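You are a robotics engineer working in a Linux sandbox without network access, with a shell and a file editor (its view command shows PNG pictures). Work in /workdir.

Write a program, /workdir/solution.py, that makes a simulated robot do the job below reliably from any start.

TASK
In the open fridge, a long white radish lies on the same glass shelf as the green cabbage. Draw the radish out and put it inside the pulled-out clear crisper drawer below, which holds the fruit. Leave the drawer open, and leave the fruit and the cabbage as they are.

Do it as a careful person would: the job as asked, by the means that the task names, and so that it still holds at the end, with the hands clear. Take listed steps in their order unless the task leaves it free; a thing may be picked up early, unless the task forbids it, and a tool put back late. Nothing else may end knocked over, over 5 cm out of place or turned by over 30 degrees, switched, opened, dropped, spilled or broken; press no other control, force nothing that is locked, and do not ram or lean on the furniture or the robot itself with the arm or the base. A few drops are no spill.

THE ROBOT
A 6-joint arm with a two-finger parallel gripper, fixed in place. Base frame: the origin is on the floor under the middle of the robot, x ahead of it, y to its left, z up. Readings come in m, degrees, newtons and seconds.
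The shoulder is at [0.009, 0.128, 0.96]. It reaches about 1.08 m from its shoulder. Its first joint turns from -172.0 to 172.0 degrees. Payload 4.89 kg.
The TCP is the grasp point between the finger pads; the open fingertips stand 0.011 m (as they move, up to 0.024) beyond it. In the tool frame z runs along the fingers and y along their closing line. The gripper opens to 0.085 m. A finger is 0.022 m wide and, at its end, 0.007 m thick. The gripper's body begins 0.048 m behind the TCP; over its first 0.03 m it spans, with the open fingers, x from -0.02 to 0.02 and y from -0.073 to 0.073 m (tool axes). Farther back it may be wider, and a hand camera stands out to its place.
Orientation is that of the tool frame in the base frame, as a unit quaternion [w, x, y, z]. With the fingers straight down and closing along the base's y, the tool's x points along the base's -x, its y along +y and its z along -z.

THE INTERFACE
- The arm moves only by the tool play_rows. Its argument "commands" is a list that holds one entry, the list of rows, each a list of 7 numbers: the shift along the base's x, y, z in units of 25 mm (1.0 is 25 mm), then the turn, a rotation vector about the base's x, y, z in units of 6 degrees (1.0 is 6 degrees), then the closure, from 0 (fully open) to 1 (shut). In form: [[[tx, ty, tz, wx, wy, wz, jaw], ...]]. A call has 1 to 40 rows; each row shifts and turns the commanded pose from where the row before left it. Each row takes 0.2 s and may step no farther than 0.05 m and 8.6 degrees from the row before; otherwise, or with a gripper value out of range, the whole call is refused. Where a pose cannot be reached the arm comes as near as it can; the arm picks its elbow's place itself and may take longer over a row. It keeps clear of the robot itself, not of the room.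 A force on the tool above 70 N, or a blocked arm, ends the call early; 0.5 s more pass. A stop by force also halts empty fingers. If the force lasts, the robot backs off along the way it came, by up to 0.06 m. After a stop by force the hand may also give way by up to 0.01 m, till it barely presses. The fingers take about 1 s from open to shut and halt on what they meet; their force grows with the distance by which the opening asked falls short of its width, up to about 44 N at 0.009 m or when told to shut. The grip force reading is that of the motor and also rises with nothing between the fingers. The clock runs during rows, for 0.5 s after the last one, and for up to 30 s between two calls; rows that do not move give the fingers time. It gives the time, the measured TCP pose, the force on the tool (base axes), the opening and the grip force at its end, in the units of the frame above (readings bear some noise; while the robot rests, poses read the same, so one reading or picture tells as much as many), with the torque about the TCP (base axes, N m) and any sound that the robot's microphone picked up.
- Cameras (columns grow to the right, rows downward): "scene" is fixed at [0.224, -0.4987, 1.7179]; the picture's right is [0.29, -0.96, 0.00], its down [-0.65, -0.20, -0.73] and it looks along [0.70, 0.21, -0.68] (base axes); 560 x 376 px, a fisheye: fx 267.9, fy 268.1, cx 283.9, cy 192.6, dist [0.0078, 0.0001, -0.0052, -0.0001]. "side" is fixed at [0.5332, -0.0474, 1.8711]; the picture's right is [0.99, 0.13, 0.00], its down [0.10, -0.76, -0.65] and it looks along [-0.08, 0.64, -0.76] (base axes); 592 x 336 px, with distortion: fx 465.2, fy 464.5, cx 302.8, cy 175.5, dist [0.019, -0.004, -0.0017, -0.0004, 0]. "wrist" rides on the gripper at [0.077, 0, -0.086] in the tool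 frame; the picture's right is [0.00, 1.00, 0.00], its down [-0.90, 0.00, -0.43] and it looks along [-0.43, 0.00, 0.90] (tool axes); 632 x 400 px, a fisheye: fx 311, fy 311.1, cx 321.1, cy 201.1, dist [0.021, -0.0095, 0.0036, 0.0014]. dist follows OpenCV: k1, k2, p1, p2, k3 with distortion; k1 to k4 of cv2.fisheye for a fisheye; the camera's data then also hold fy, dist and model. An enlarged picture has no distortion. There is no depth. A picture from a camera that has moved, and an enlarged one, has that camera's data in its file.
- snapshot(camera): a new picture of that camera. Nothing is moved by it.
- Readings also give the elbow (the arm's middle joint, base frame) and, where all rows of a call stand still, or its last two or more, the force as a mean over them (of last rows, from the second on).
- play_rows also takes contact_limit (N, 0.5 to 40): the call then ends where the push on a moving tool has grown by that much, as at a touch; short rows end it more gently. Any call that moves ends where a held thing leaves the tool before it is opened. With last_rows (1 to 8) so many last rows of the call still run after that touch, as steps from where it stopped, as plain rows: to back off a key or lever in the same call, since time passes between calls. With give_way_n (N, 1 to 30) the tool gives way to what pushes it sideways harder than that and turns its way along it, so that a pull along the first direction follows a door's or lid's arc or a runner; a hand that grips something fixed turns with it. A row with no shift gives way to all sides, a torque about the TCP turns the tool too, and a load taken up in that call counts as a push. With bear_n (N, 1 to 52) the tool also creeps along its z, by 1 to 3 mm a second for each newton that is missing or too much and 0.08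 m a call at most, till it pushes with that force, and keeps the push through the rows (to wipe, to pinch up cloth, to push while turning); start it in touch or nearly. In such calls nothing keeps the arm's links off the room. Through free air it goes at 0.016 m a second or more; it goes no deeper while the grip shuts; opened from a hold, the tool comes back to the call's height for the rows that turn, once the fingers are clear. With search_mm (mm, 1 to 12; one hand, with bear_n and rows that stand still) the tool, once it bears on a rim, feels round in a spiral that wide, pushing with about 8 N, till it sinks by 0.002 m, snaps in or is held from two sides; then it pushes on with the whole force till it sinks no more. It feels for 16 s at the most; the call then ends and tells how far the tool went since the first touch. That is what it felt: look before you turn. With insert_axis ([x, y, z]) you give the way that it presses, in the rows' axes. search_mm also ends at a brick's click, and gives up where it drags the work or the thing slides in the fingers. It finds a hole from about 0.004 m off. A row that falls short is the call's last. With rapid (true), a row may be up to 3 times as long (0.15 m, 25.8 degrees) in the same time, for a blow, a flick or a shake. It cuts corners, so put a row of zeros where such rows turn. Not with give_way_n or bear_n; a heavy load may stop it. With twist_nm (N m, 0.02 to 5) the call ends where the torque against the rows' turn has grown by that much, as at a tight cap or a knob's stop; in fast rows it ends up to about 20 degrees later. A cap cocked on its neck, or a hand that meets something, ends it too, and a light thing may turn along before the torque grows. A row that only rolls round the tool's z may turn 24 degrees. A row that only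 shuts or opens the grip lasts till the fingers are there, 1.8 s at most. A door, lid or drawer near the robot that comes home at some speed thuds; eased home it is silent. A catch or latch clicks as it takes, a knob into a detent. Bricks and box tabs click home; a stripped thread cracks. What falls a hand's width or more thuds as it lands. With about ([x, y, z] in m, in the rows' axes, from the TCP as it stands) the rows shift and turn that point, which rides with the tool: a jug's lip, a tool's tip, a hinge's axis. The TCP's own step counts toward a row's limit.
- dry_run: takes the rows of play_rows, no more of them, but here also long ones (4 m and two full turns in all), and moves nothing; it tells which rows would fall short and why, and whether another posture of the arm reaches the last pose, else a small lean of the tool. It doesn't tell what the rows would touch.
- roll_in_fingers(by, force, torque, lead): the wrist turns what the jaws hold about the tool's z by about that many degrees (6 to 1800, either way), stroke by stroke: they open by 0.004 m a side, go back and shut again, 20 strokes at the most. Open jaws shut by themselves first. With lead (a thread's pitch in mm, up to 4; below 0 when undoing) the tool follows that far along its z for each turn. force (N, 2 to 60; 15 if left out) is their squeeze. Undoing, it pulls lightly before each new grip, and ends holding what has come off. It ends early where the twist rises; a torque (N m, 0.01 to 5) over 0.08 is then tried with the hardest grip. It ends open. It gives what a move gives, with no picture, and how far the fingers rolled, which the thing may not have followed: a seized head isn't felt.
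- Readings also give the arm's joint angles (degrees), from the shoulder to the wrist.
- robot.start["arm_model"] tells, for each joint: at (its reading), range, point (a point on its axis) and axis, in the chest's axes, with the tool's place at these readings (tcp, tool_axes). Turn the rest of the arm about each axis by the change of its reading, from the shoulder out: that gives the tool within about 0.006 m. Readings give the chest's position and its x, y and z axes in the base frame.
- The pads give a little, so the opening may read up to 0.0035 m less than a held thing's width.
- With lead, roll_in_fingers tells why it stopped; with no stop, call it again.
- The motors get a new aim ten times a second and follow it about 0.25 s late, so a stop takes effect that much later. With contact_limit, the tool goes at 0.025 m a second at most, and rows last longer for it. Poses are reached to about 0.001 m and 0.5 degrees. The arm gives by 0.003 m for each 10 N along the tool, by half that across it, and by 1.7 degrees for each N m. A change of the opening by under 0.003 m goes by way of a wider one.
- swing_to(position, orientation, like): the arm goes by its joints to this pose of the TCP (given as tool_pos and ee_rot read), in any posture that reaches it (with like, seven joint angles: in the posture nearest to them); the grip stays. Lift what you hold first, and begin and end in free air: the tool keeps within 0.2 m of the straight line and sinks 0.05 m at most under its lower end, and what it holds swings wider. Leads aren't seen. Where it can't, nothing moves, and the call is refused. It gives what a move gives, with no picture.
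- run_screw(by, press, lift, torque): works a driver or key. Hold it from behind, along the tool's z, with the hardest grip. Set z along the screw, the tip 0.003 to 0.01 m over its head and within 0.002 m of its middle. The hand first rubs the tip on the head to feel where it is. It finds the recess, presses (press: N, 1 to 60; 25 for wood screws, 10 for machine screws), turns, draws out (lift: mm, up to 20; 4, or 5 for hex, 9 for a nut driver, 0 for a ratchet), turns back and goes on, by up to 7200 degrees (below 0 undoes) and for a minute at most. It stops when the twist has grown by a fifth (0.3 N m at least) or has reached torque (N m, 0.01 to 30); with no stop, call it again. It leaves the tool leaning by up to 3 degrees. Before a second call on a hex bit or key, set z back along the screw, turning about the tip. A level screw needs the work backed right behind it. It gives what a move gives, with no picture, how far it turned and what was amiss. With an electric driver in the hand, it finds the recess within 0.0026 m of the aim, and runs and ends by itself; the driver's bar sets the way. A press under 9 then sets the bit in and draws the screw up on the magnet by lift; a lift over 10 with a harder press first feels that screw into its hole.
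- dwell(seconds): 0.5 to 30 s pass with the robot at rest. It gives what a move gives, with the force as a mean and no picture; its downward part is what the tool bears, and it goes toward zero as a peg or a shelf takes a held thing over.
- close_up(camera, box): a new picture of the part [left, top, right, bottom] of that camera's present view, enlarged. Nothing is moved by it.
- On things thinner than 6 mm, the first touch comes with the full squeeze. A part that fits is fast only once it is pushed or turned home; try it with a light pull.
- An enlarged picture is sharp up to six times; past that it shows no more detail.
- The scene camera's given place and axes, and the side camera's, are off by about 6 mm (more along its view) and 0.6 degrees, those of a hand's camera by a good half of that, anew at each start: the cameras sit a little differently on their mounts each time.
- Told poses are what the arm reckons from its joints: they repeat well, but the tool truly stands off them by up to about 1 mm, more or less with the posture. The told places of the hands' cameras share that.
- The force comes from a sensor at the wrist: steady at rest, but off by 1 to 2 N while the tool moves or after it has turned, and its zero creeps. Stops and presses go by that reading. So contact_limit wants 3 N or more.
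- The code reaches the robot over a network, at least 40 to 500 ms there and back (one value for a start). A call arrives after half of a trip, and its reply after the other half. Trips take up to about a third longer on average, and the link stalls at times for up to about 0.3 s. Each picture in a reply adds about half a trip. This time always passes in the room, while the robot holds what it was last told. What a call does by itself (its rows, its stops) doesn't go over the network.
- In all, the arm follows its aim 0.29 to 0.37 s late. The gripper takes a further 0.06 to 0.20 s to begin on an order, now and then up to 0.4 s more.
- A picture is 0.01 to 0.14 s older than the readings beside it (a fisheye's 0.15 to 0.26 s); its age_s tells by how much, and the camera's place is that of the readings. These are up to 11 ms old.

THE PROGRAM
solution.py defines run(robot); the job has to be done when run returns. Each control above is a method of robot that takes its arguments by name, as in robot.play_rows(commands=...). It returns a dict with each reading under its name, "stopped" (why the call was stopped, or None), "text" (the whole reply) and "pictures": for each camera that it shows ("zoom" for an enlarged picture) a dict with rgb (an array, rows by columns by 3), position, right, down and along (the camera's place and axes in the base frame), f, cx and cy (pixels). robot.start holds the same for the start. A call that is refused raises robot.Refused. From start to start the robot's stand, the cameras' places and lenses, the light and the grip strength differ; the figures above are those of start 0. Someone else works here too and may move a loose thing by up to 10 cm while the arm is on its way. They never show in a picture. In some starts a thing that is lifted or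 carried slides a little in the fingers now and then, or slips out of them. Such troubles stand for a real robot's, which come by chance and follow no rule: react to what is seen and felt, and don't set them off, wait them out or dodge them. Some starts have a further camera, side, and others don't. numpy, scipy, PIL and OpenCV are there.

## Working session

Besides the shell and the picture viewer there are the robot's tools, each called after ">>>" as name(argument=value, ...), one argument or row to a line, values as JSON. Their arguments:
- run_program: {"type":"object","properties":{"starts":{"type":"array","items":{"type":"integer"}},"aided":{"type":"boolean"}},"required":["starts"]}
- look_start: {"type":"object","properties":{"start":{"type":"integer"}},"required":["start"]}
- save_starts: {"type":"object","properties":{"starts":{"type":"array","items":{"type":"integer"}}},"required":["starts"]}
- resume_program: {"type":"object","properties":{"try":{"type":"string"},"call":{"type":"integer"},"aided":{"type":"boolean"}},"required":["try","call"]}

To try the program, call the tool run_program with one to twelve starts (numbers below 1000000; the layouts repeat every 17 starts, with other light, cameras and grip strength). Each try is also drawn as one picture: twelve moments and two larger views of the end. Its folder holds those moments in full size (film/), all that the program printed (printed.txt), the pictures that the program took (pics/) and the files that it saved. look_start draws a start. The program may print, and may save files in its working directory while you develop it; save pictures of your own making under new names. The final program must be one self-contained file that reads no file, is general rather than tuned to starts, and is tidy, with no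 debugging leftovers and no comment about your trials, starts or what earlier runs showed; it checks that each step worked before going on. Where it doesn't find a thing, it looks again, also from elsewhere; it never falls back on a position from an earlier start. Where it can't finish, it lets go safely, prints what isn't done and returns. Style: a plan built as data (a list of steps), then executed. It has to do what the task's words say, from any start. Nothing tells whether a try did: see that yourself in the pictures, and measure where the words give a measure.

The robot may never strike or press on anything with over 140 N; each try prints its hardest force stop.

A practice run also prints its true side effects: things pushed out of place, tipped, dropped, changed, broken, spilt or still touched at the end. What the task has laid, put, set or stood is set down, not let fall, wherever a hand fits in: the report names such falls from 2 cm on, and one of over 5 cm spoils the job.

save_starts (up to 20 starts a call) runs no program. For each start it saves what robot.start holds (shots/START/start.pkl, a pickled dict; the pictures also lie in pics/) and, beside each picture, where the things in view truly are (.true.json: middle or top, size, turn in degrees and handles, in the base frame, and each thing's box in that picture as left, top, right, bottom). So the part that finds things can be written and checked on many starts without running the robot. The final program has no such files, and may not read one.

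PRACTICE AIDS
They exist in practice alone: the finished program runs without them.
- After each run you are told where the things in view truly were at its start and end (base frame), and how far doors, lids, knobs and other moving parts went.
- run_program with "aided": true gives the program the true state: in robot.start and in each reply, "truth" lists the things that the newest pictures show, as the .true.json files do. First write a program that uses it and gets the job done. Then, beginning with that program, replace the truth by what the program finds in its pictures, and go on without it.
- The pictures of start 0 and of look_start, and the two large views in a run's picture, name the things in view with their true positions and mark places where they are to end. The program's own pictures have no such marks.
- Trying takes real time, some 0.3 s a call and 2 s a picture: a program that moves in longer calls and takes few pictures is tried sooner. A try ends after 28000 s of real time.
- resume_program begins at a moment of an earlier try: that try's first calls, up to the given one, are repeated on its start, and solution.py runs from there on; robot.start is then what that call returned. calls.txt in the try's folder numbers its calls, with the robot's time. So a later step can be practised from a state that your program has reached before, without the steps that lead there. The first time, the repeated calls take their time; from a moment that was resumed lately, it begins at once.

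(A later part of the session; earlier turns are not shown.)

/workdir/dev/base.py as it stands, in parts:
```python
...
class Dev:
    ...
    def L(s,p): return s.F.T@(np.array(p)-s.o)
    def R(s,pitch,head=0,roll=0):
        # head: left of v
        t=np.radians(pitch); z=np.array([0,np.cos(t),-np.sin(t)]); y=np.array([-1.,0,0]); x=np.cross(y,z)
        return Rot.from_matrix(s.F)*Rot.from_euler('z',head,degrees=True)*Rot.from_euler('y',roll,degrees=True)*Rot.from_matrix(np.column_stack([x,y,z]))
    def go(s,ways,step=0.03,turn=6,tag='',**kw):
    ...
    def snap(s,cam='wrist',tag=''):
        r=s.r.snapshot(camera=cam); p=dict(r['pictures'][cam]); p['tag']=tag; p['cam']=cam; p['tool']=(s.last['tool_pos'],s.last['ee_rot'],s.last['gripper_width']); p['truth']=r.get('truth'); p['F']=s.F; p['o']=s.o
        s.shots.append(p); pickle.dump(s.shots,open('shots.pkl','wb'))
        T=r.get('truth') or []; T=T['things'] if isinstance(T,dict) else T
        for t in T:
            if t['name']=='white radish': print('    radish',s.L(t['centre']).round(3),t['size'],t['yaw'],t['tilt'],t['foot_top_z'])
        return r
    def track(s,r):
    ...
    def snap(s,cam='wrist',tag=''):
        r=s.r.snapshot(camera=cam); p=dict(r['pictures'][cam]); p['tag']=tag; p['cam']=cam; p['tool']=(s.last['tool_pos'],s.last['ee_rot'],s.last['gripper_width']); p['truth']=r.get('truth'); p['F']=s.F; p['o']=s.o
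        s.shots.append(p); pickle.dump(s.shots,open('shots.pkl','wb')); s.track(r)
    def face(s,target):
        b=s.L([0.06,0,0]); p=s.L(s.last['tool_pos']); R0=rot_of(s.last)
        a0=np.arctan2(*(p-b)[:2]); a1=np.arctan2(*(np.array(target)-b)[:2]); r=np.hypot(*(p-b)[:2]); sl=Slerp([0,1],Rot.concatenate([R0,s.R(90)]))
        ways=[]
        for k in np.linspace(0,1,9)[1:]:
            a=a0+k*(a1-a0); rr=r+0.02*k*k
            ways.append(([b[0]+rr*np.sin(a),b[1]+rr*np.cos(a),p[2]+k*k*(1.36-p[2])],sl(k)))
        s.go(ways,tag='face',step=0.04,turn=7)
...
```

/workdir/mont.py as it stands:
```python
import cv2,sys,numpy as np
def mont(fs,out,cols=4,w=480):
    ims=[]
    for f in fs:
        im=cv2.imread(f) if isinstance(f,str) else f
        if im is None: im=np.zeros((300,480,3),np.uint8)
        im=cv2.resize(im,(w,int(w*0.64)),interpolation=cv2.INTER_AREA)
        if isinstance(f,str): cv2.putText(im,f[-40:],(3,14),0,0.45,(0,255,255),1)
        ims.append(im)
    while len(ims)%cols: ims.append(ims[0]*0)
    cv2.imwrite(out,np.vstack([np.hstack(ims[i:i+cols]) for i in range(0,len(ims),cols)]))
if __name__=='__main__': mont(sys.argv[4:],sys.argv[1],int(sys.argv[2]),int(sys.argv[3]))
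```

```bash
cd /workdir && cat src/2_vision.py && cat dev/t_common.py dev/t2.py
```

```text
# ---------------------------------------------------------------- pictures

class View:
    """A wrist picture as log brightness, redness and yellowness, with the camera that took it."""

    def __init__(self, picture, hand, opening, white=None):
        self.picture, self.opening, self.told_hand = picture, opening, hand
        axes = np.column_stack([picture[name] for name in ("right", "down", "along")])
        self.told_camera = Pose(np.asarray(picture["position"], float), axes)
        self.focal = np.array([picture["f"], picture.get("fy", picture["f"])])
        self.centre = np.array([picture["cx"], picture["cy"]])
        self.angles = np.linspace(0, 1.4, 400)
        self.spread = self.lens(self.angles)

        smooth = cv2.GaussianBlur(np.asarray(picture["rgb"], np.float32), (0, 0), 1.0)
        red, self.light, blue = np.moveaxis(np.log(smooth + 6), -1, 0)
        red, yellow = red - self.light, self.light - blue
        lit = self.light > np.median(self.light) - 0.45
        self.white = white or (np.median(red[lit]), np.median(yellow[lit]))
        self.red, self.yellow = red - self.white[0], yellow - self.white[1]
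        self.black = smooth.max(axis=-1) < 4
        self.size = np.array(self.light.shape[::-1])
        self.put_in(ORIGIN)

    def put_in(self, frame, mount=ORIGIN):
        """Work in this frame from now on, with the camera off its told place by mount."""
        self.hand = frame.inverse().then(self.told_hand)
        self.camera = frame.inverse().then(self.told_camera).then(mount)
        return self

    def lens(self, angles):
        terms = list(self.picture.get("dist", []))
        if self.picture.get("model") == "fisheye":
            plain = angles
        else:
            plain, terms = np.tan(angles), terms[:2] + terms[4:5]
        bent = plain * (1 + sum(k * plain ** (2 * n + 2) for n, k in enumerate(terms)))
        return np.maximum.accumulate(bent)

    def pixels(self, points):
        local = self.camera.inner(points)
        aside = np.hypot(local[..., 0], local[..., 1]) + 1e-9
        spread = np.interp(np.arctan2(aside, local[..., 2]), self.angles, self.spread)
        return self.centre + self.focal * local[..., :2] * (spread / aside)[..., None]

    def rays(self, pixels):
        flat = (pixels - self.centre) / self.focal
        angles = np.interp(np.linalg.norm(flat, axis=-1), self.spread, self.angles)[..., None]
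        return np.concatenate([unit(flat) * np.sin(angles), np.cos(angles)], -1) @ self.camera.axes.T

    def shows(self, pixels, border=2):
        return np.all((pixels >= border) & (pixels <= self.size - 1 - border), axis=-1)

    def read(self, channel, pixels):
        nearest = np.clip(np.rint(pixels), 0, self.size - 1).astype(int)
        return channel[nearest[..., 1], nearest[..., 0]]

    def misses(self, rays, balls):
        """By how much each ray passes outside the nearest ball (below 0: through it)."""
        offsets = balls[:, :3] - self.camera.place
        ahead = np.maximum(rays @ offsets.T, 0)
        aside = np.sqrt(np.maximum((offsets ** 2).sum(1) - ahead ** 2, 1e-12))
        return (aside - balls[:, 3]).min(axis=-1, initial=1.0)

    def grid(self, step):
        columns, rows = (np.arange(step // 2, size, step) for size in self.size)
        return np.stack(np.meshgrid(columns, rows), -1)

    def covered_by(self, balls, margin):
        misses = self.misses(self.rays(self.grid(4)), balls)
        return cv2.resize(misses, tuple(map(int, self.size))) < margin

    def hand_mask(self):
        near = hand_balls(self.opening)
        near = near[(near[:, 2] > -0.09) & (near[:, 0] < 0.03)]
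        return self.covered_by(moved(near, self.hand), 0.005)


def grown(mask, by):
    return cv2.dilate(mask.astype(np.uint8), np.ones((2 * by + 1, 2 * by + 1), np.uint8)) > 0


def smoothed(mask, width=5):
    return cv2.medianBlur(mask.astype(np.uint8), width) > 0


# ---------------------------------------------------------------- finding the fridge

class Edge(NamedTuple):
    """A straight line to look for: a bright strip, or a step that is bright on one side."""
    start: tuple
    end: tuple
    bright_side: Optional[tuple] = None


FRIDGE_EDGES = [
    Edge((-0.235, 0.0, -0.001), (0.235, 0.0, -0.001)),
    Edge((-0.235, -0.028, 0.207), (0.235, -0.028, 0.207)),
    Edge((-0.235, -0.026, 0.335), (0.235, -0.026, 0.335)),
    Edge((-0.265, -0.197, -0.14), (-0.265, -0.197, 0.3), (1, 1, 0)),
    Edge((0.265, -0.197, -0.14), (0.265, -0.197, 0.3), (-1, 1, 0)),
    Edge((-0.24, -0.197, -0.19), (0.24, -0.197, -0.19), (0, 1, 1)),
]
FINGER_EDGES = [edge for s in (-1, 1) for edge in (
    Edge((-0.008, s * 0.0425, 0.011), (0.009, s * 0.0425, 0.011), (0, -s, 0)),
    Edge((0.011, s * 0.044, 0.011), (0.011, s * 0.048, 0.011), (1, 0, 1)),
    Edge((-0.011, s * 0.0425, -0.02), (-0.011, s * 0.0425, 0.007), (-1, -s, 0)))]


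def frame_of(guess):
    """A guess at the fridge is its origin's x, y and z and its heading, in the base frame."""
    return Pose(np.array(guess[:3]), turn(UP, guess[3]))


def placed(guesses, points):
    """Points of the fridge in the base frame, for many guesses at once."""
    angles = np.radians(guesses[:, 3:4])
    x, y, z = np.asarray(points).T
    return guesses[:, None, :3] + np.stack([np.cos(angles) * x - np.sin(angles) * y,
                                            np.sin(angles) * x + np.cos(angles) * y,
                                            np.zeros_like(angles) + z], -1)


def fruit_row_score(view, guesses):
    """How well a red band as wide as a fruit lies along the drawer's front, up to 1."""
    def redness(points):
        pixels = view.pixels(points)
        return np.where(view.shows(pixels), np.clip(view.read(view.red, pixels) / 0.22, -0.2, 1), 0.3)

    row = np.array([(x, DRAWER_FRONT + 0.8 * FRUIT_RADIUS, DRAWER_FLOOR + FRUIT_RADIUS)
                    for x in DRAWER_SIDE * np.r_[-1.02, np.linspace(-0.82, 0.82, 14), 1.02]])
    row = placed(guesses, row)
    ends, row = row[:, [0, -1]], row[:, 1:-1]
    aside = FRUIT_RADIUS * unit(np.cross(row - view.camera.place, row[:, -1:] - row[:, :1]))
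    band = (redness(row + 0.5 * aside) + redness(row - 0.5 * aside)) / 2
    flank = np.maximum(redness(row + 1.15 * aside), redness(row - 1.15 * aside))
    return (band - flank).mean(axis=1) - 0.15 * redness(ends).clip(0).sum(axis=1)


def edge_pixels(view, edge, count, place):
    """Pixels along an edge and their unit normals, which point to its bright side."""
    points = np.linspace(edge.start, edge.end, count)
    pixels = view.pixels(place(points))
    along = unit(view.pixels(place(points + 1e-3 * unit(points[-1] - points[0]))) - pixels)
    normals = along[..., ::-1] * (1, -1)
    if edge.bright_side:
        toward = view.pixels(place(points + 1e-3 * np.array(edge.bright_side))) - pixels
        normals = normals * np.sign((normals * toward).sum(-1, keepdims=True))
    return pixels, normals


def edge_score(view, guesses, slack):
    """How much of the fridge's edges shows within slack pixels of where each guess puts them."""
    peaks = cv2.dilate(view.light, np.ones((slack, slack), np.uint8))
    scores = []
    for edge in FRIDGE_EDGES:
        pixels, normals = edge_pixels(view, edge, 12, lambda points: placed(guesses, points))
        near, behind, far = (view.read(view.light, pixels + k * (slack + 2) * normals) for k in (1, -1, 2.5))
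        if edge.bright_side:
            contrast = (np.minimum(near, far) - behind) / 0.6
        else:
            contrast = (view.read(peaks, pixels) - np.maximum(near, behind) - 0.03) / 0.15
        scores.append((contrast.clip(0, 1) * view.shows(pixels)).mean(axis=1))
    return np.mean(scores, axis=0)


def best_guess(score, guesses, spread, rounds=7):
    """Random search: keep the best guesses and scatter ever less around them."""
    random = np.random.default_rng(0)
    for n in range(rounds):
        kept = guesses[np.argsort(-score(guesses))[:40]]
        scatter = random.normal(size=(1200, 4)) * spread * 0.65 ** n
        guesses = np.vstack([kept, np.repeat(kept, 30, axis=0) + scatter])
    scores = score(guesses)
    return guesses[scores.argmax()], scores.max()


def find_fruit_row(views, shoulder):
    """A rough guess at the fridge, anywhere in reach and open toward the arm, or None."""
    bearing, distance, height, skew = np.random.default_rng(0).uniform(
        (-180, 0.55, 0.0, -30), (180, 1.0, 0.35, 30), (30000, 4)).T
    guesses = np.column_stack([shoulder[0] - distance * np.sin(np.radians(bearing)),
                               shoulder[1] + distance * np.cos(np.radians(bearing)),
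                               shoulder[2] + height, bearing + skew])
    guess, score = best_guess(lambda g: np.max([fruit_row_score(view, g) for view in views], axis=0),
                              guesses, (0.025, 0.025, 0.03, 4))
    return guess if score > 0.4 else None


def match_edges(view, edges, place, slack, usable=None):
    """Where the edges show near their places: points, pixels, normals and the edges' numbers."""
    steps = np.arange(-slack - 6, slack + 6.1, 0.5)
    matches = []
    for number, edge in enumerate(edges):
        count = 30 if usable is not None else 8
        pixels, normals = edge_pixels(view, edge, count, place)
        probes = pixels[:, None] + steps[:, None] * normals[:, None]
        light = map_coordinates(view.light, [probes[..., 1], probes[..., 0]], order=1, mode="nearest")
        if edge.bright_side:
            linear = np.exp(light - light.max(axis=1, keepdims=True))
            contrast, least = linear[:, 15:-9] - linear[:, 9:-15], 0.15
        else:
            middle = (light[:, 9:-15] + light[:, 12:-12] + light[:, 15:-9]) / 3
            before, after = light[:, :-24], light[:, 24:]
            contrast, least = middle - (before + after) / 2 - 0.4 * abs(before - after), 0.06
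        best = contrast.argmax(axis=1)
        found = pixels + steps[12 + best, None] * normals
        good = (contrast.max(axis=1) > least) & (abs(steps[12 + best]) < slack) & view.shows(found, 8)
        if usable is not None:
            good &= view.read(usable, found)
        points = np.linspace(edge.start, edge.end, count)
        matches.append((points[good], found[good], normals[good], np.full(good.sum(), number)))
    return [np.concatenate(part) for part in zip(*matches)]


def mount_of(values):
    return Pose(np.array(values[:3]), Rotation.from_rotvec(values[3:], degrees=True).as_matrix())


def fit_fridge(views, guess):
    """Fit the fridge's frame and the camera's seat on the hand to the fridge's and fingers' edges.

    Gives the refined guess and the mount, or None where the edges do not bear the guess out.
    """
    usable = [~grown(view.put_in(ORIGIN).hand_mask() | view.black
                     | smoothed(np.hypot(view.red, view.yellow) > 0.22, 9), 5) for view in views]
    values, scale = np.r_[guess, np.zeros(6)], np.array([0.003] * 3 + [0.3] * 3)

    def errors(values, matches):
        frame, mount = frame_of(values[:4]), mount_of(values[4:])
        return [((view.put_in(frame, mount).pixels(view.hand.outer(points) if on_hand else points)
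                  - found) * normals).sum(-1) for view, on_hand, points, found, normals, _ in matches]

    for slack in (12, 7, 4):
        matches = []
        for view, mask in zip(views, usable):
            view.put_in(frame_of(values[:4]), mount_of(values[4:]))
            matches.append((view, False, *match_edges(view, FRIDGE_EDGES, ORIGIN.outer, slack, mask)))
            matches.append((view, True, *match_edges(view, FINGER_EDGES, view.hand.outer, 2 * slack - 4)))
        values = least_squares(lambda v: np.concatenate(errors(v, matches) + [v[4:] / scale]), values,
                               loss="cauchy", f_scale=slack / 4, x_scale=np.r_[scale[:4], scale]).x

    close = [match[-1][abs(error) < 2] for match, error in zip(matches, errors(values, matches)) if not match[1]]
    shelf, _, _, left, right, _ = np.bincount(np.concatenate(close), minlength=len(FRIDGE_EDGES))
    return (values[:4], mount_of(values[4:])) if min(shelf, left, right) >= 8 else None


def find_fridge(views, rough):
    """Search around a rough guess for the cabinet's and the shelves' edges, then fit them."""
    def score(guesses):
        return sum(0.4 * fruit_row_score(view, guesses) + edge_score(view, guesses, 5) for view in views)

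    for view in views:
        view.put_in(ORIGIN)
    guesses = rough + np.random.default_rng(0).normal(size=(8000, 4)) * (0.04, 0.04, 0.05, 3)
    return fit_fridge(views, best_guess(score, guesses, (0.012, 0.012, 0.015, 1.5))[0])


import sys,pickle,glob,time,numpy as np,cv2
sys.path[:0]=['.','dev']
for f in sorted(glob.glob('src/*.py')): exec(compile(open(f).read(),f,'exec'))
np.set_printoptions(suppress=True,linewidth=200)
from mont import mont
def hp(pos,q): return Pose(np.array(pos),Rotation.from_quat([*q[1:],q[0]]).as_matrix())
def mkview(p,white=None): return View(p,hp(*p['tool'][:2]),p['tool'][2],white)
def true_guess(top): return np.r_[np.array(top[:2])+(0.2965-0.185)*np.array([1,1])/2**.5,1.161,-45]
def run_guess(p): return np.r_[(p['o']+p['F']@[0,0.2965,1.161]),-45]
def start_view(s):
    from summ import truth
    d=pickle.load(open(f'shots/{s}/start.pkl','rb')); cr=[t for t in truth(s) if t['name']=='crisper'][0]
    return View(d['pictures']['wrist'],hp(d['tool_pos'],d['ee_rot']),d['gripper_width']),true_guess(cr['top']),d
def err(g,t): return np.r_[(g[:3]-t[:3])@frame_of(t).axes*1000,g[3]-t[3]].round(1)
exec(open('dev/t_common.py').read())
for r in sorted(glob.glob('runs/009_*'))+glob.glob('runs/006*'):
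    S={p['tag']:p for p in pickle.load(open(r+'/shots.pkl','rb'))}
    v0,t,d=start_view(int(r.split('start')[1])); V=[mkview(S[k]) for k in('l1','l2','l3')]
    g=find_fruit_row([v0],np.array([0.06,0,0.96])); t0=time.time()
    f=find_fridge([v0,V[0]],g); t1=time.time()
    f2=f and fit_fridge([v0]+V,f[0])
    print(r[9:],f and err(f[0],t),f2 and (err(f2[0],t),(f2[1].place*1000).round(1),Rotation.from_matrix(f2[1].axes).as_rotvec(degrees=True).round(2)),round(t1-t0,1),round(time.time()-t1,1))
```

```bash
cd /workdir && cat dev/base.py dev/e4.py dev/log.py dev/show.py dev/wire.py; cat dev/cam.py
```

```text
import numpy as np, cv2, pickle
from scipy.spatial.transform import Rotation as Rot, Slerp
def rot_of(r):
    w,x,y,z=r['ee_rot']; return Rot.from_quat([x,y,z,w])
class Dev:
    def __init__(s,robot):
        s.r=robot; s.last=robot.start; s.jaw=0.0; s.n=0; s.shots=[]
        T=robot.start['truth']; T=T['things'] if isinstance(T,dict) else T
        cr=[t for t in T if t['name']=='crisper'][0]
        a=np.radians(cr['yaw']); u=np.array([np.cos(a),np.sin(a),0]); v=np.array([-u[1],u[0],0])
        s.F=np.column_stack([u,v,[0,0,1]]); s.o=np.array(cr['top'])-0.185*v; s.o[2]=0
    def W(s,p): return s.o+s.F@np.array(p,float)
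    def L(s,p): return s.F.T@(np.array(p)-s.o)
    def R(s,pitch,head=0,roll=0):
        # head: left of v
        t=np.radians(pitch); z=np.array([0,np.cos(t),-np.sin(t)]); y=np.array([-1.,0,0]); x=np.cross(y,z)
        return Rot.from_matrix(s.F)*Rot.from_euler('z',head,degrees=True)*Rot.from_euler('y',roll,degrees=True)*Rot.from_matrix(np.column_stack([x,y,z]))
    def go(s,ways,step=0.03,turn=6,tag='',**kw):
        p=np.array(s.last['tool_pos']); R=rot_of(s.last); rows=[]
        for q,Q in ways:
            q=s.W(q); rv=(Q*R.inv()).as_rotvec(degrees=True)
            n=int(max(1,np.ceil(np.linalg.norm(q-p)/step),np.ceil(np.linalg.norm(rv)/turn)))
            rows+=[list((q-p)/n/0.025)+list(rv/n/6)+[s.jaw]]*n; p,R=q,Q
        for i in range(0,len(rows),40):
            s.last=s.r.play_rows(commands=[[list(map(float,r)) for r in rows[i:i+40]]],**kw)
            if s.last['stopped']: break
        s.say(tag)
    def say(s,tag):
        l=s.last
        print(tag,'t',l['t'],'p',s.L(l['tool_pos']).round(4),'F',(s.F.T@l['contact_force']).round(1),'M',(s.F.T@l['ft_torque']).round(2),'w',l['gripper_width'],l['finger_force'],'q',l['joint angles'],l['stopped'],list(l.get('pictures',{})),[ (k,l[k]) for k in l if 'sound' in k])
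    def grip(s,j,n=1):
        s.jaw=j; s.last=s.r.play_rows(commands=[[[0,0,0,0,0,0,j]]*n]); s.say('grip')
    def snap(s,cam='wrist',tag=''):
        r=s.r.snapshot(camera=cam); p=dict(r['pictures'][cam]); p['tag']=tag; p['cam']=cam; p['tool']=(s.last['tool_pos'],s.last['ee_rot'],s.last['gripper_width']); p['truth']=r.get('truth'); p['F']=s.F; p['o']=s.o
        s.shots.append(p); pickle.dump(s.shots,open('shots.pkl','wb'))
        T=r.get('truth') or []; T=T['things'] if isinstance(T,dict) else T
        for t in T:
            if t['name']=='white radish': print('    radish',s.L(t['centre']).round(3),t['size'],t['yaw'],t['tilt'],t['foot_top_z'])
        return r
    def track(s,r):
        T=r.get('truth') or []; T=T['things'] if isinstance(T,dict) else T
        if not hasattr(s,'K'): s.K={}
        for t in T:
            if t['name'] in('white radish','cabbage','apple'):
                v=(s.L(t['centre']).round(3),t['yaw'],t['tilt']); o=s.K.get(t['name'])
                if o is None or np.abs(o[0]-v[0]).max()>0.002 or abs(o[1]-v[1])>1 or abs(o[2]-v[2])>1:
                    s.K[t['name']]=v
                    if o is not None: print('      ',t['name'],*v)
    def say(s,tag):
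        l=s.last
        print(tag,'t',l['t'],'p',s.L(l['tool_pos']).round(3),'F',(s.F.T@l['contact_force']).round(1),'Mt',(rot_of(l).inv().apply(l['ft_torque'])).round(2),'w',l['gripper_width'],l['finger_force'],(l['stopped'] or '')[:60],[x[:150] for x in l['text'].split('\n') if 'stopped' not in x and x.split(':')[0] not in ('t','mean force','tool_pos','ee_rot','contact_force','ft_torque','gripper_width','finger_force','joint angles','elbow','chest position','chest axes','head pan, tilt',"joints allow a turn about the tool's z of")] or '')
        s.track(l)
    def snap(s,cam='wrist',tag=''):
        r=s.r.snapshot(camera=cam); p=dict(r['pictures'][cam]); p['tag']=tag; p['cam']=cam; p['tool']=(s.last['tool_pos'],s.last['ee_rot'],s.last['gripper_width']); p['truth']=r.get('truth'); p['F']=s.F; p['o']=s.o
        s.shots.append(p); pickle.dump(s.shots,open('shots.pkl','wb')); s.track(r)
    def face(s,target):
        b=s.L([0.06,0,0]); p=s.L(s.last['tool_pos']); R0=rot_of(s.last)
        a0=np.arctan2(*(p-b)[:2]); a1=np.arctan2(*(np.array(target)-b)[:2]); r=np.hypot(*(p-b)[:2]); sl=Slerp([0,1],Rot.concatenate([R0,s.R(90)]))
        ways=[]
        for k in np.linspace(0,1,9)[1:]:
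            a=a0+k*(a1-a0); rr=r+0.02*k*k
            ways.append(([b[0]+rr*np.sin(a),b[1]+rr*np.cos(a),p[2]+k*k*(1.36-p[2])],sl(k)))
        s.go(ways,tag='face',step=0.04,turn=7)
np.set_printoptions(suppress=True)
def run(robot):
    d=Dev(robot); d.track(robot.start); say=d.say
    d.say=lambda tag: d.track(d.last) if tag in('face','look1','look2','look3','pre','up','check','down') and not d.last['stopped'] else say(tag)
    d.face([-0.03,0.05,1.36]); d.snap(tag='face')
    d.go([((-0.05,0.075,1.365),d.R(72))],tag='look1'); d.snap(tag='l1')
    d.go([((0.05,0.18,1.36),d.R(75,0))],tag='look2'); d.snap(tag='l2')
    d.go([((-0.06,0.18,1.28),d.R(66,-25))],tag='look3'); d.snap(tag='l3')
    for k in range(3):
        c,yaw,_=d.K['white radish']; head=yaw+135; a=np.radians(head); ax=np.array([-np.sin(a),np.cos(a),0]); lf=np.array([-ax[1],ax[0],0])
        g=c-0.066*ax+0.004*lf; g[2]=1.197
        if g[1]>0.32 or abs(head)>30: print('FAR',c,head); d.snap(tag='far'); d.go([((0.0,0.18,1.36),d.R(75,0))],tag='look2'); d.snap(tag='far2'); return
        R=d.R(54,head+2); z=d.F.T@R.as_matrix()[:,2]
        d.go([(g-0.075*z,R)],tag='pre'); d.snap(tag='pre')
        if np.abs(d.K['white radish'][0]-c).max()<0.003: break
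    d.go([(g,R)],tag='in',contact_limit=5); d.snap(tag='in')
    d.grip(1.0,1)
    R=d.R(54,-2)
    d.go([(g+[-0.025,-0.003,0.003],R),((0.0,0.255,1.2),R)],step=0.008,tag='drag'); 
    d.grip(0,1); d.snap(tag='open')
    R=d.R(59,-4); g=np.array([0.004,0.309,1.194])
    d.go([(g,R)],tag='slide',contact_limit=5,step=0.005); d.snap(tag='slid')
    d.grip(1.0,1)
    d.go([(g+[0,-0.012,0.012],R)],step=0.004,tag='lift')
    d.go([((-0.01,0.26,1.215),d.R(59,-15)),((-0.02,0.205,1.215),d.R(59,-50)),((0.0,0.198,1.215),d.R(59,-90))],step=0.015,turn=5,tag='turn'); d.snap(tag='turned')
    if d.last['gripper_width']>0.03:
        d.go([((0.0,0.198,1.06),d.R(59,-90))],step=0.015,tag='down')
    if d.last['gripper_width']>0.03:
        d.go([((0.0,0.198,1.01),d.R(59,-90))],step=0.004,tag='touch',contact_limit=7); d.snap(tag='down')
    d.grip(0,1)
    p=d.L(d.last['tool_pos'])
    if p[2]<1.1: d.go([(p+[-0.02,0,0.07],d.R(59,-90)),(p+[-0.02,-0.01,0.2],d.R(70,-90))],step=0.015,tag='up')
    d.go([((0,0.15,1.31),d.R(85,0))],tag='check'); d.snap(tag='check')
import builtins
def print(*a,**k):
    with open('log.txt','a') as f: builtins.print(*a,file=f,**k)
import pickle,sys,cv2,numpy as np
sys.path.insert(0,'.')
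from mont import mont
ims=[]
for a in sys.argv[3:]:
    run,tags=a.split(':'); S=pickle.load(open(f'runs/{run}/shots.pkl','rb'))
    for t in tags.split(','):
        for p in S:
            if p['tag']==t:
                im=np.ascontiguousarray((255*(p['rgb'][...,::-1]/255)**0.75).astype('uint8')); cv2.putText(im,run+' '+t,(40,20),0,0.6,(0,255,255),1); ims.append(im)
mont(ims,'m.png',int(sys.argv[1]),int(sys.argv[2]))
import sys,pickle,cv2,numpy as np
sys.path[:0]=['.','dev']
from cam import proj
from mont import mont
L=[]
def rect(pts,col): 
    for a,b in zip(pts,pts[1:]+pts[:1]): L.append((a,b,col))
U,V,Z0,Z1=0.262,0.105,0.98,1.645
rect([(-U,V,Z0),(U,V,Z0),(U,V,Z1),(-U,V,Z1)],(0,255,255))
for v,z in((0.2965,1.159),(0.2685,1.367),(0.2705,1.495)): L.append(((-0.2565,v,z),(0.2565,v,z),(0,255,0)))
rect([(-0.235,0.025,1.115),(0.235,0.025,1.115),(0.235,0.34,1.115),(-0.235,0.34,1.115)],(255,0,255))
rect([(-0.225,0.037,0.989),(0.225,0.037,0.989),(0.225,0.333,0.989),(-0.225,0.333,0.989)],(255,0,0))
L.append(((-0.25,0,1.122),(0.25,0,1.122),(0,0,255)))
ims=[]
for p in pickle.load(open(sys.argv[1]+'/shots.pkl','rb')):
    if p['tag'] not in sys.argv[2]: continue
    lab=cv2.cvtColor(p['rgb'],cv2.COLOR_RGB2LAB); lab[...,0]=cv2.createCLAHE(4,(4,4)).apply(lab[...,0]); im=cv2.resize(cv2.cvtColor(lab,cv2.COLOR_LAB2BGR),None,fx=1.5,fy=1.5)
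    for a,b,col in L:
        for q in proj(p,p['o']+np.linspace(a,b,25)@p['F'].T): cv2.circle(im,tuple(int(x) for x in np.clip(q*1.5,-999,9999)),1,col,-1)
    ims.append(im)
mont(ims,'m.png',2,948)
import numpy as np,cv2
def proj(p,X):
    c=(np.asarray(X)-p['position'])@np.array([p['right'],p['down'],p['along']]).T
    r=np.hypot(c[...,0],c[...,1])+1e-9; th=np.arctan2(r,c[...,2]); k=p['dist']
    if p['model']=='fisheye': d=th*(1+k[0]*th**2+k[1]*th**4+k[2]*th**6+k[3]*th**8)
    else: d=np.tan(np.minimum(th,1.2)); d=d*(1+k[0]*d**2+k[1]*d**4)
    return np.stack([p['cx']+p['f']*d*c[...,0]/r,p['cy']+p['fy']*d*c[...,1]/r],-1)
```

```bash
cd /workdir && python dev/show.py 3 632 010_start0:a,b,c,d,e,f,g,h,i; cat dev/e6.py
```

```text
def run(robot):
    d=Dev(robot); d.track(robot.start)
    d.face([-0.03,0.05,1.36])
    d.go([((0,-0.02,1.36),d.R(40))],tag='a'); d.snap(tag='a')
    d.go([((0,0.02,1.40),d.R(15))],tag='b'); d.snap(tag='b')
    d.go([((0,0.02,1.58),d.R(15))],tag='c'); d.snap(tag='c')
    d.go([((0,-0.02,1.36),d.R(50))],tag='a')
    d.go([((-0.03,0.06,1.25),d.R(70,-90))],tag='d'); d.snap(tag='d')
    d.go([((0.0,0.06,1.2),d.R(55,-90))],tag='e'); d.snap(tag='e')
    d.go([((0.0,0.22,1.2),d.R(55,-90))],tag='f'); d.snap(tag='f')
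    d.go([((0.0,0.21,1.08),d.R(60,-90))],tag='g'); d.snap(tag='g')
    d.go([((0.0,0.2,1.22),d.R(60,-90)),((0,-0.1,1.25),d.R(90,0))],tag='h'); d.snap(tag='h')
    d.go([((-0.03,-0.1,1.25),d.R(80,90))],tag='i'); d.snap(tag='i')
```

View /workdir/m.png

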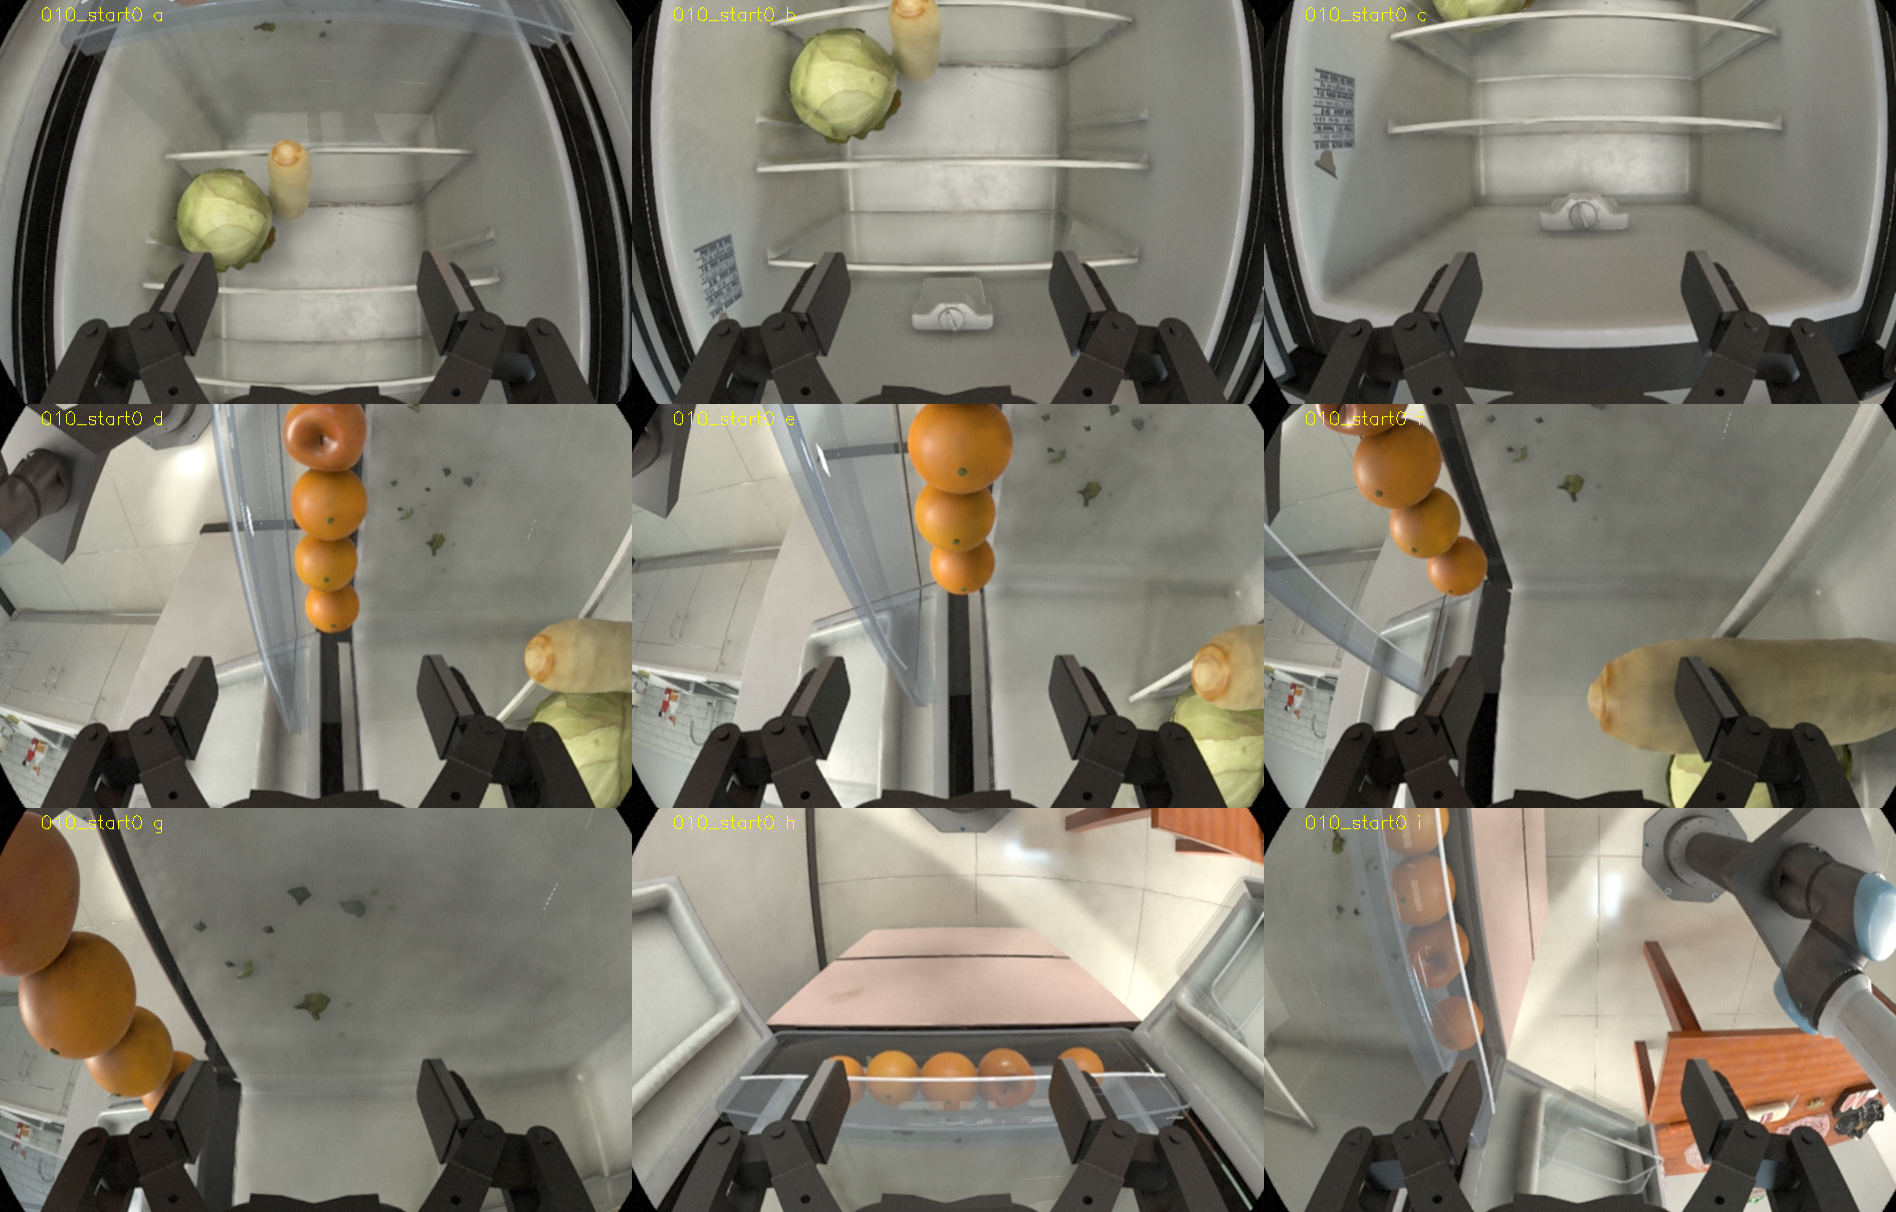

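```bash
cd /workdir && cat > dev/e7.py <<'E'
def run(robot):
    d=Dev(robot); d.track(robot.start)
    def look(tag,p,pitch,head=0):
        d.go([((p[0],p[1]+0.2965,p[2]+1.161),d.R(pitch,head))],tag=tag)
        d.last=robot.play_rows(commands=[[[0,0,0,0,0,0,0]]*2]); d.snap(tag=tag)
    d.face([-0.03,0.05,1.36])
    b=d.L([0.06,0,0]); a=np.arctan2(-0.03-b[0],0.05-b[1])
    look('s',(b[0]+0.46*np.sin(a),b[1]+0.46*np.cos(a)-0.2965,0.24),55,-np.degrees(a))
    look('s2',(-0.04,-0.23,0.17),50)
    look('l1',(-0.04,-0.21,0.16),75)
    look('l2',(0.05,-0.125,0.15),72)
    look('l3',(-0.07,-0.125,0.12),64,-20)
    look('pre',(0.042,-0.05,0.097),54,-1)
    look('d1',(-0.04,-0.16,0.12),88)
    look('d2',(0.06,-0.13,0.12),90)
E
cat dev/log.py dev/base.py dev/e7.py > solution.py
```

```text
(no output)
```

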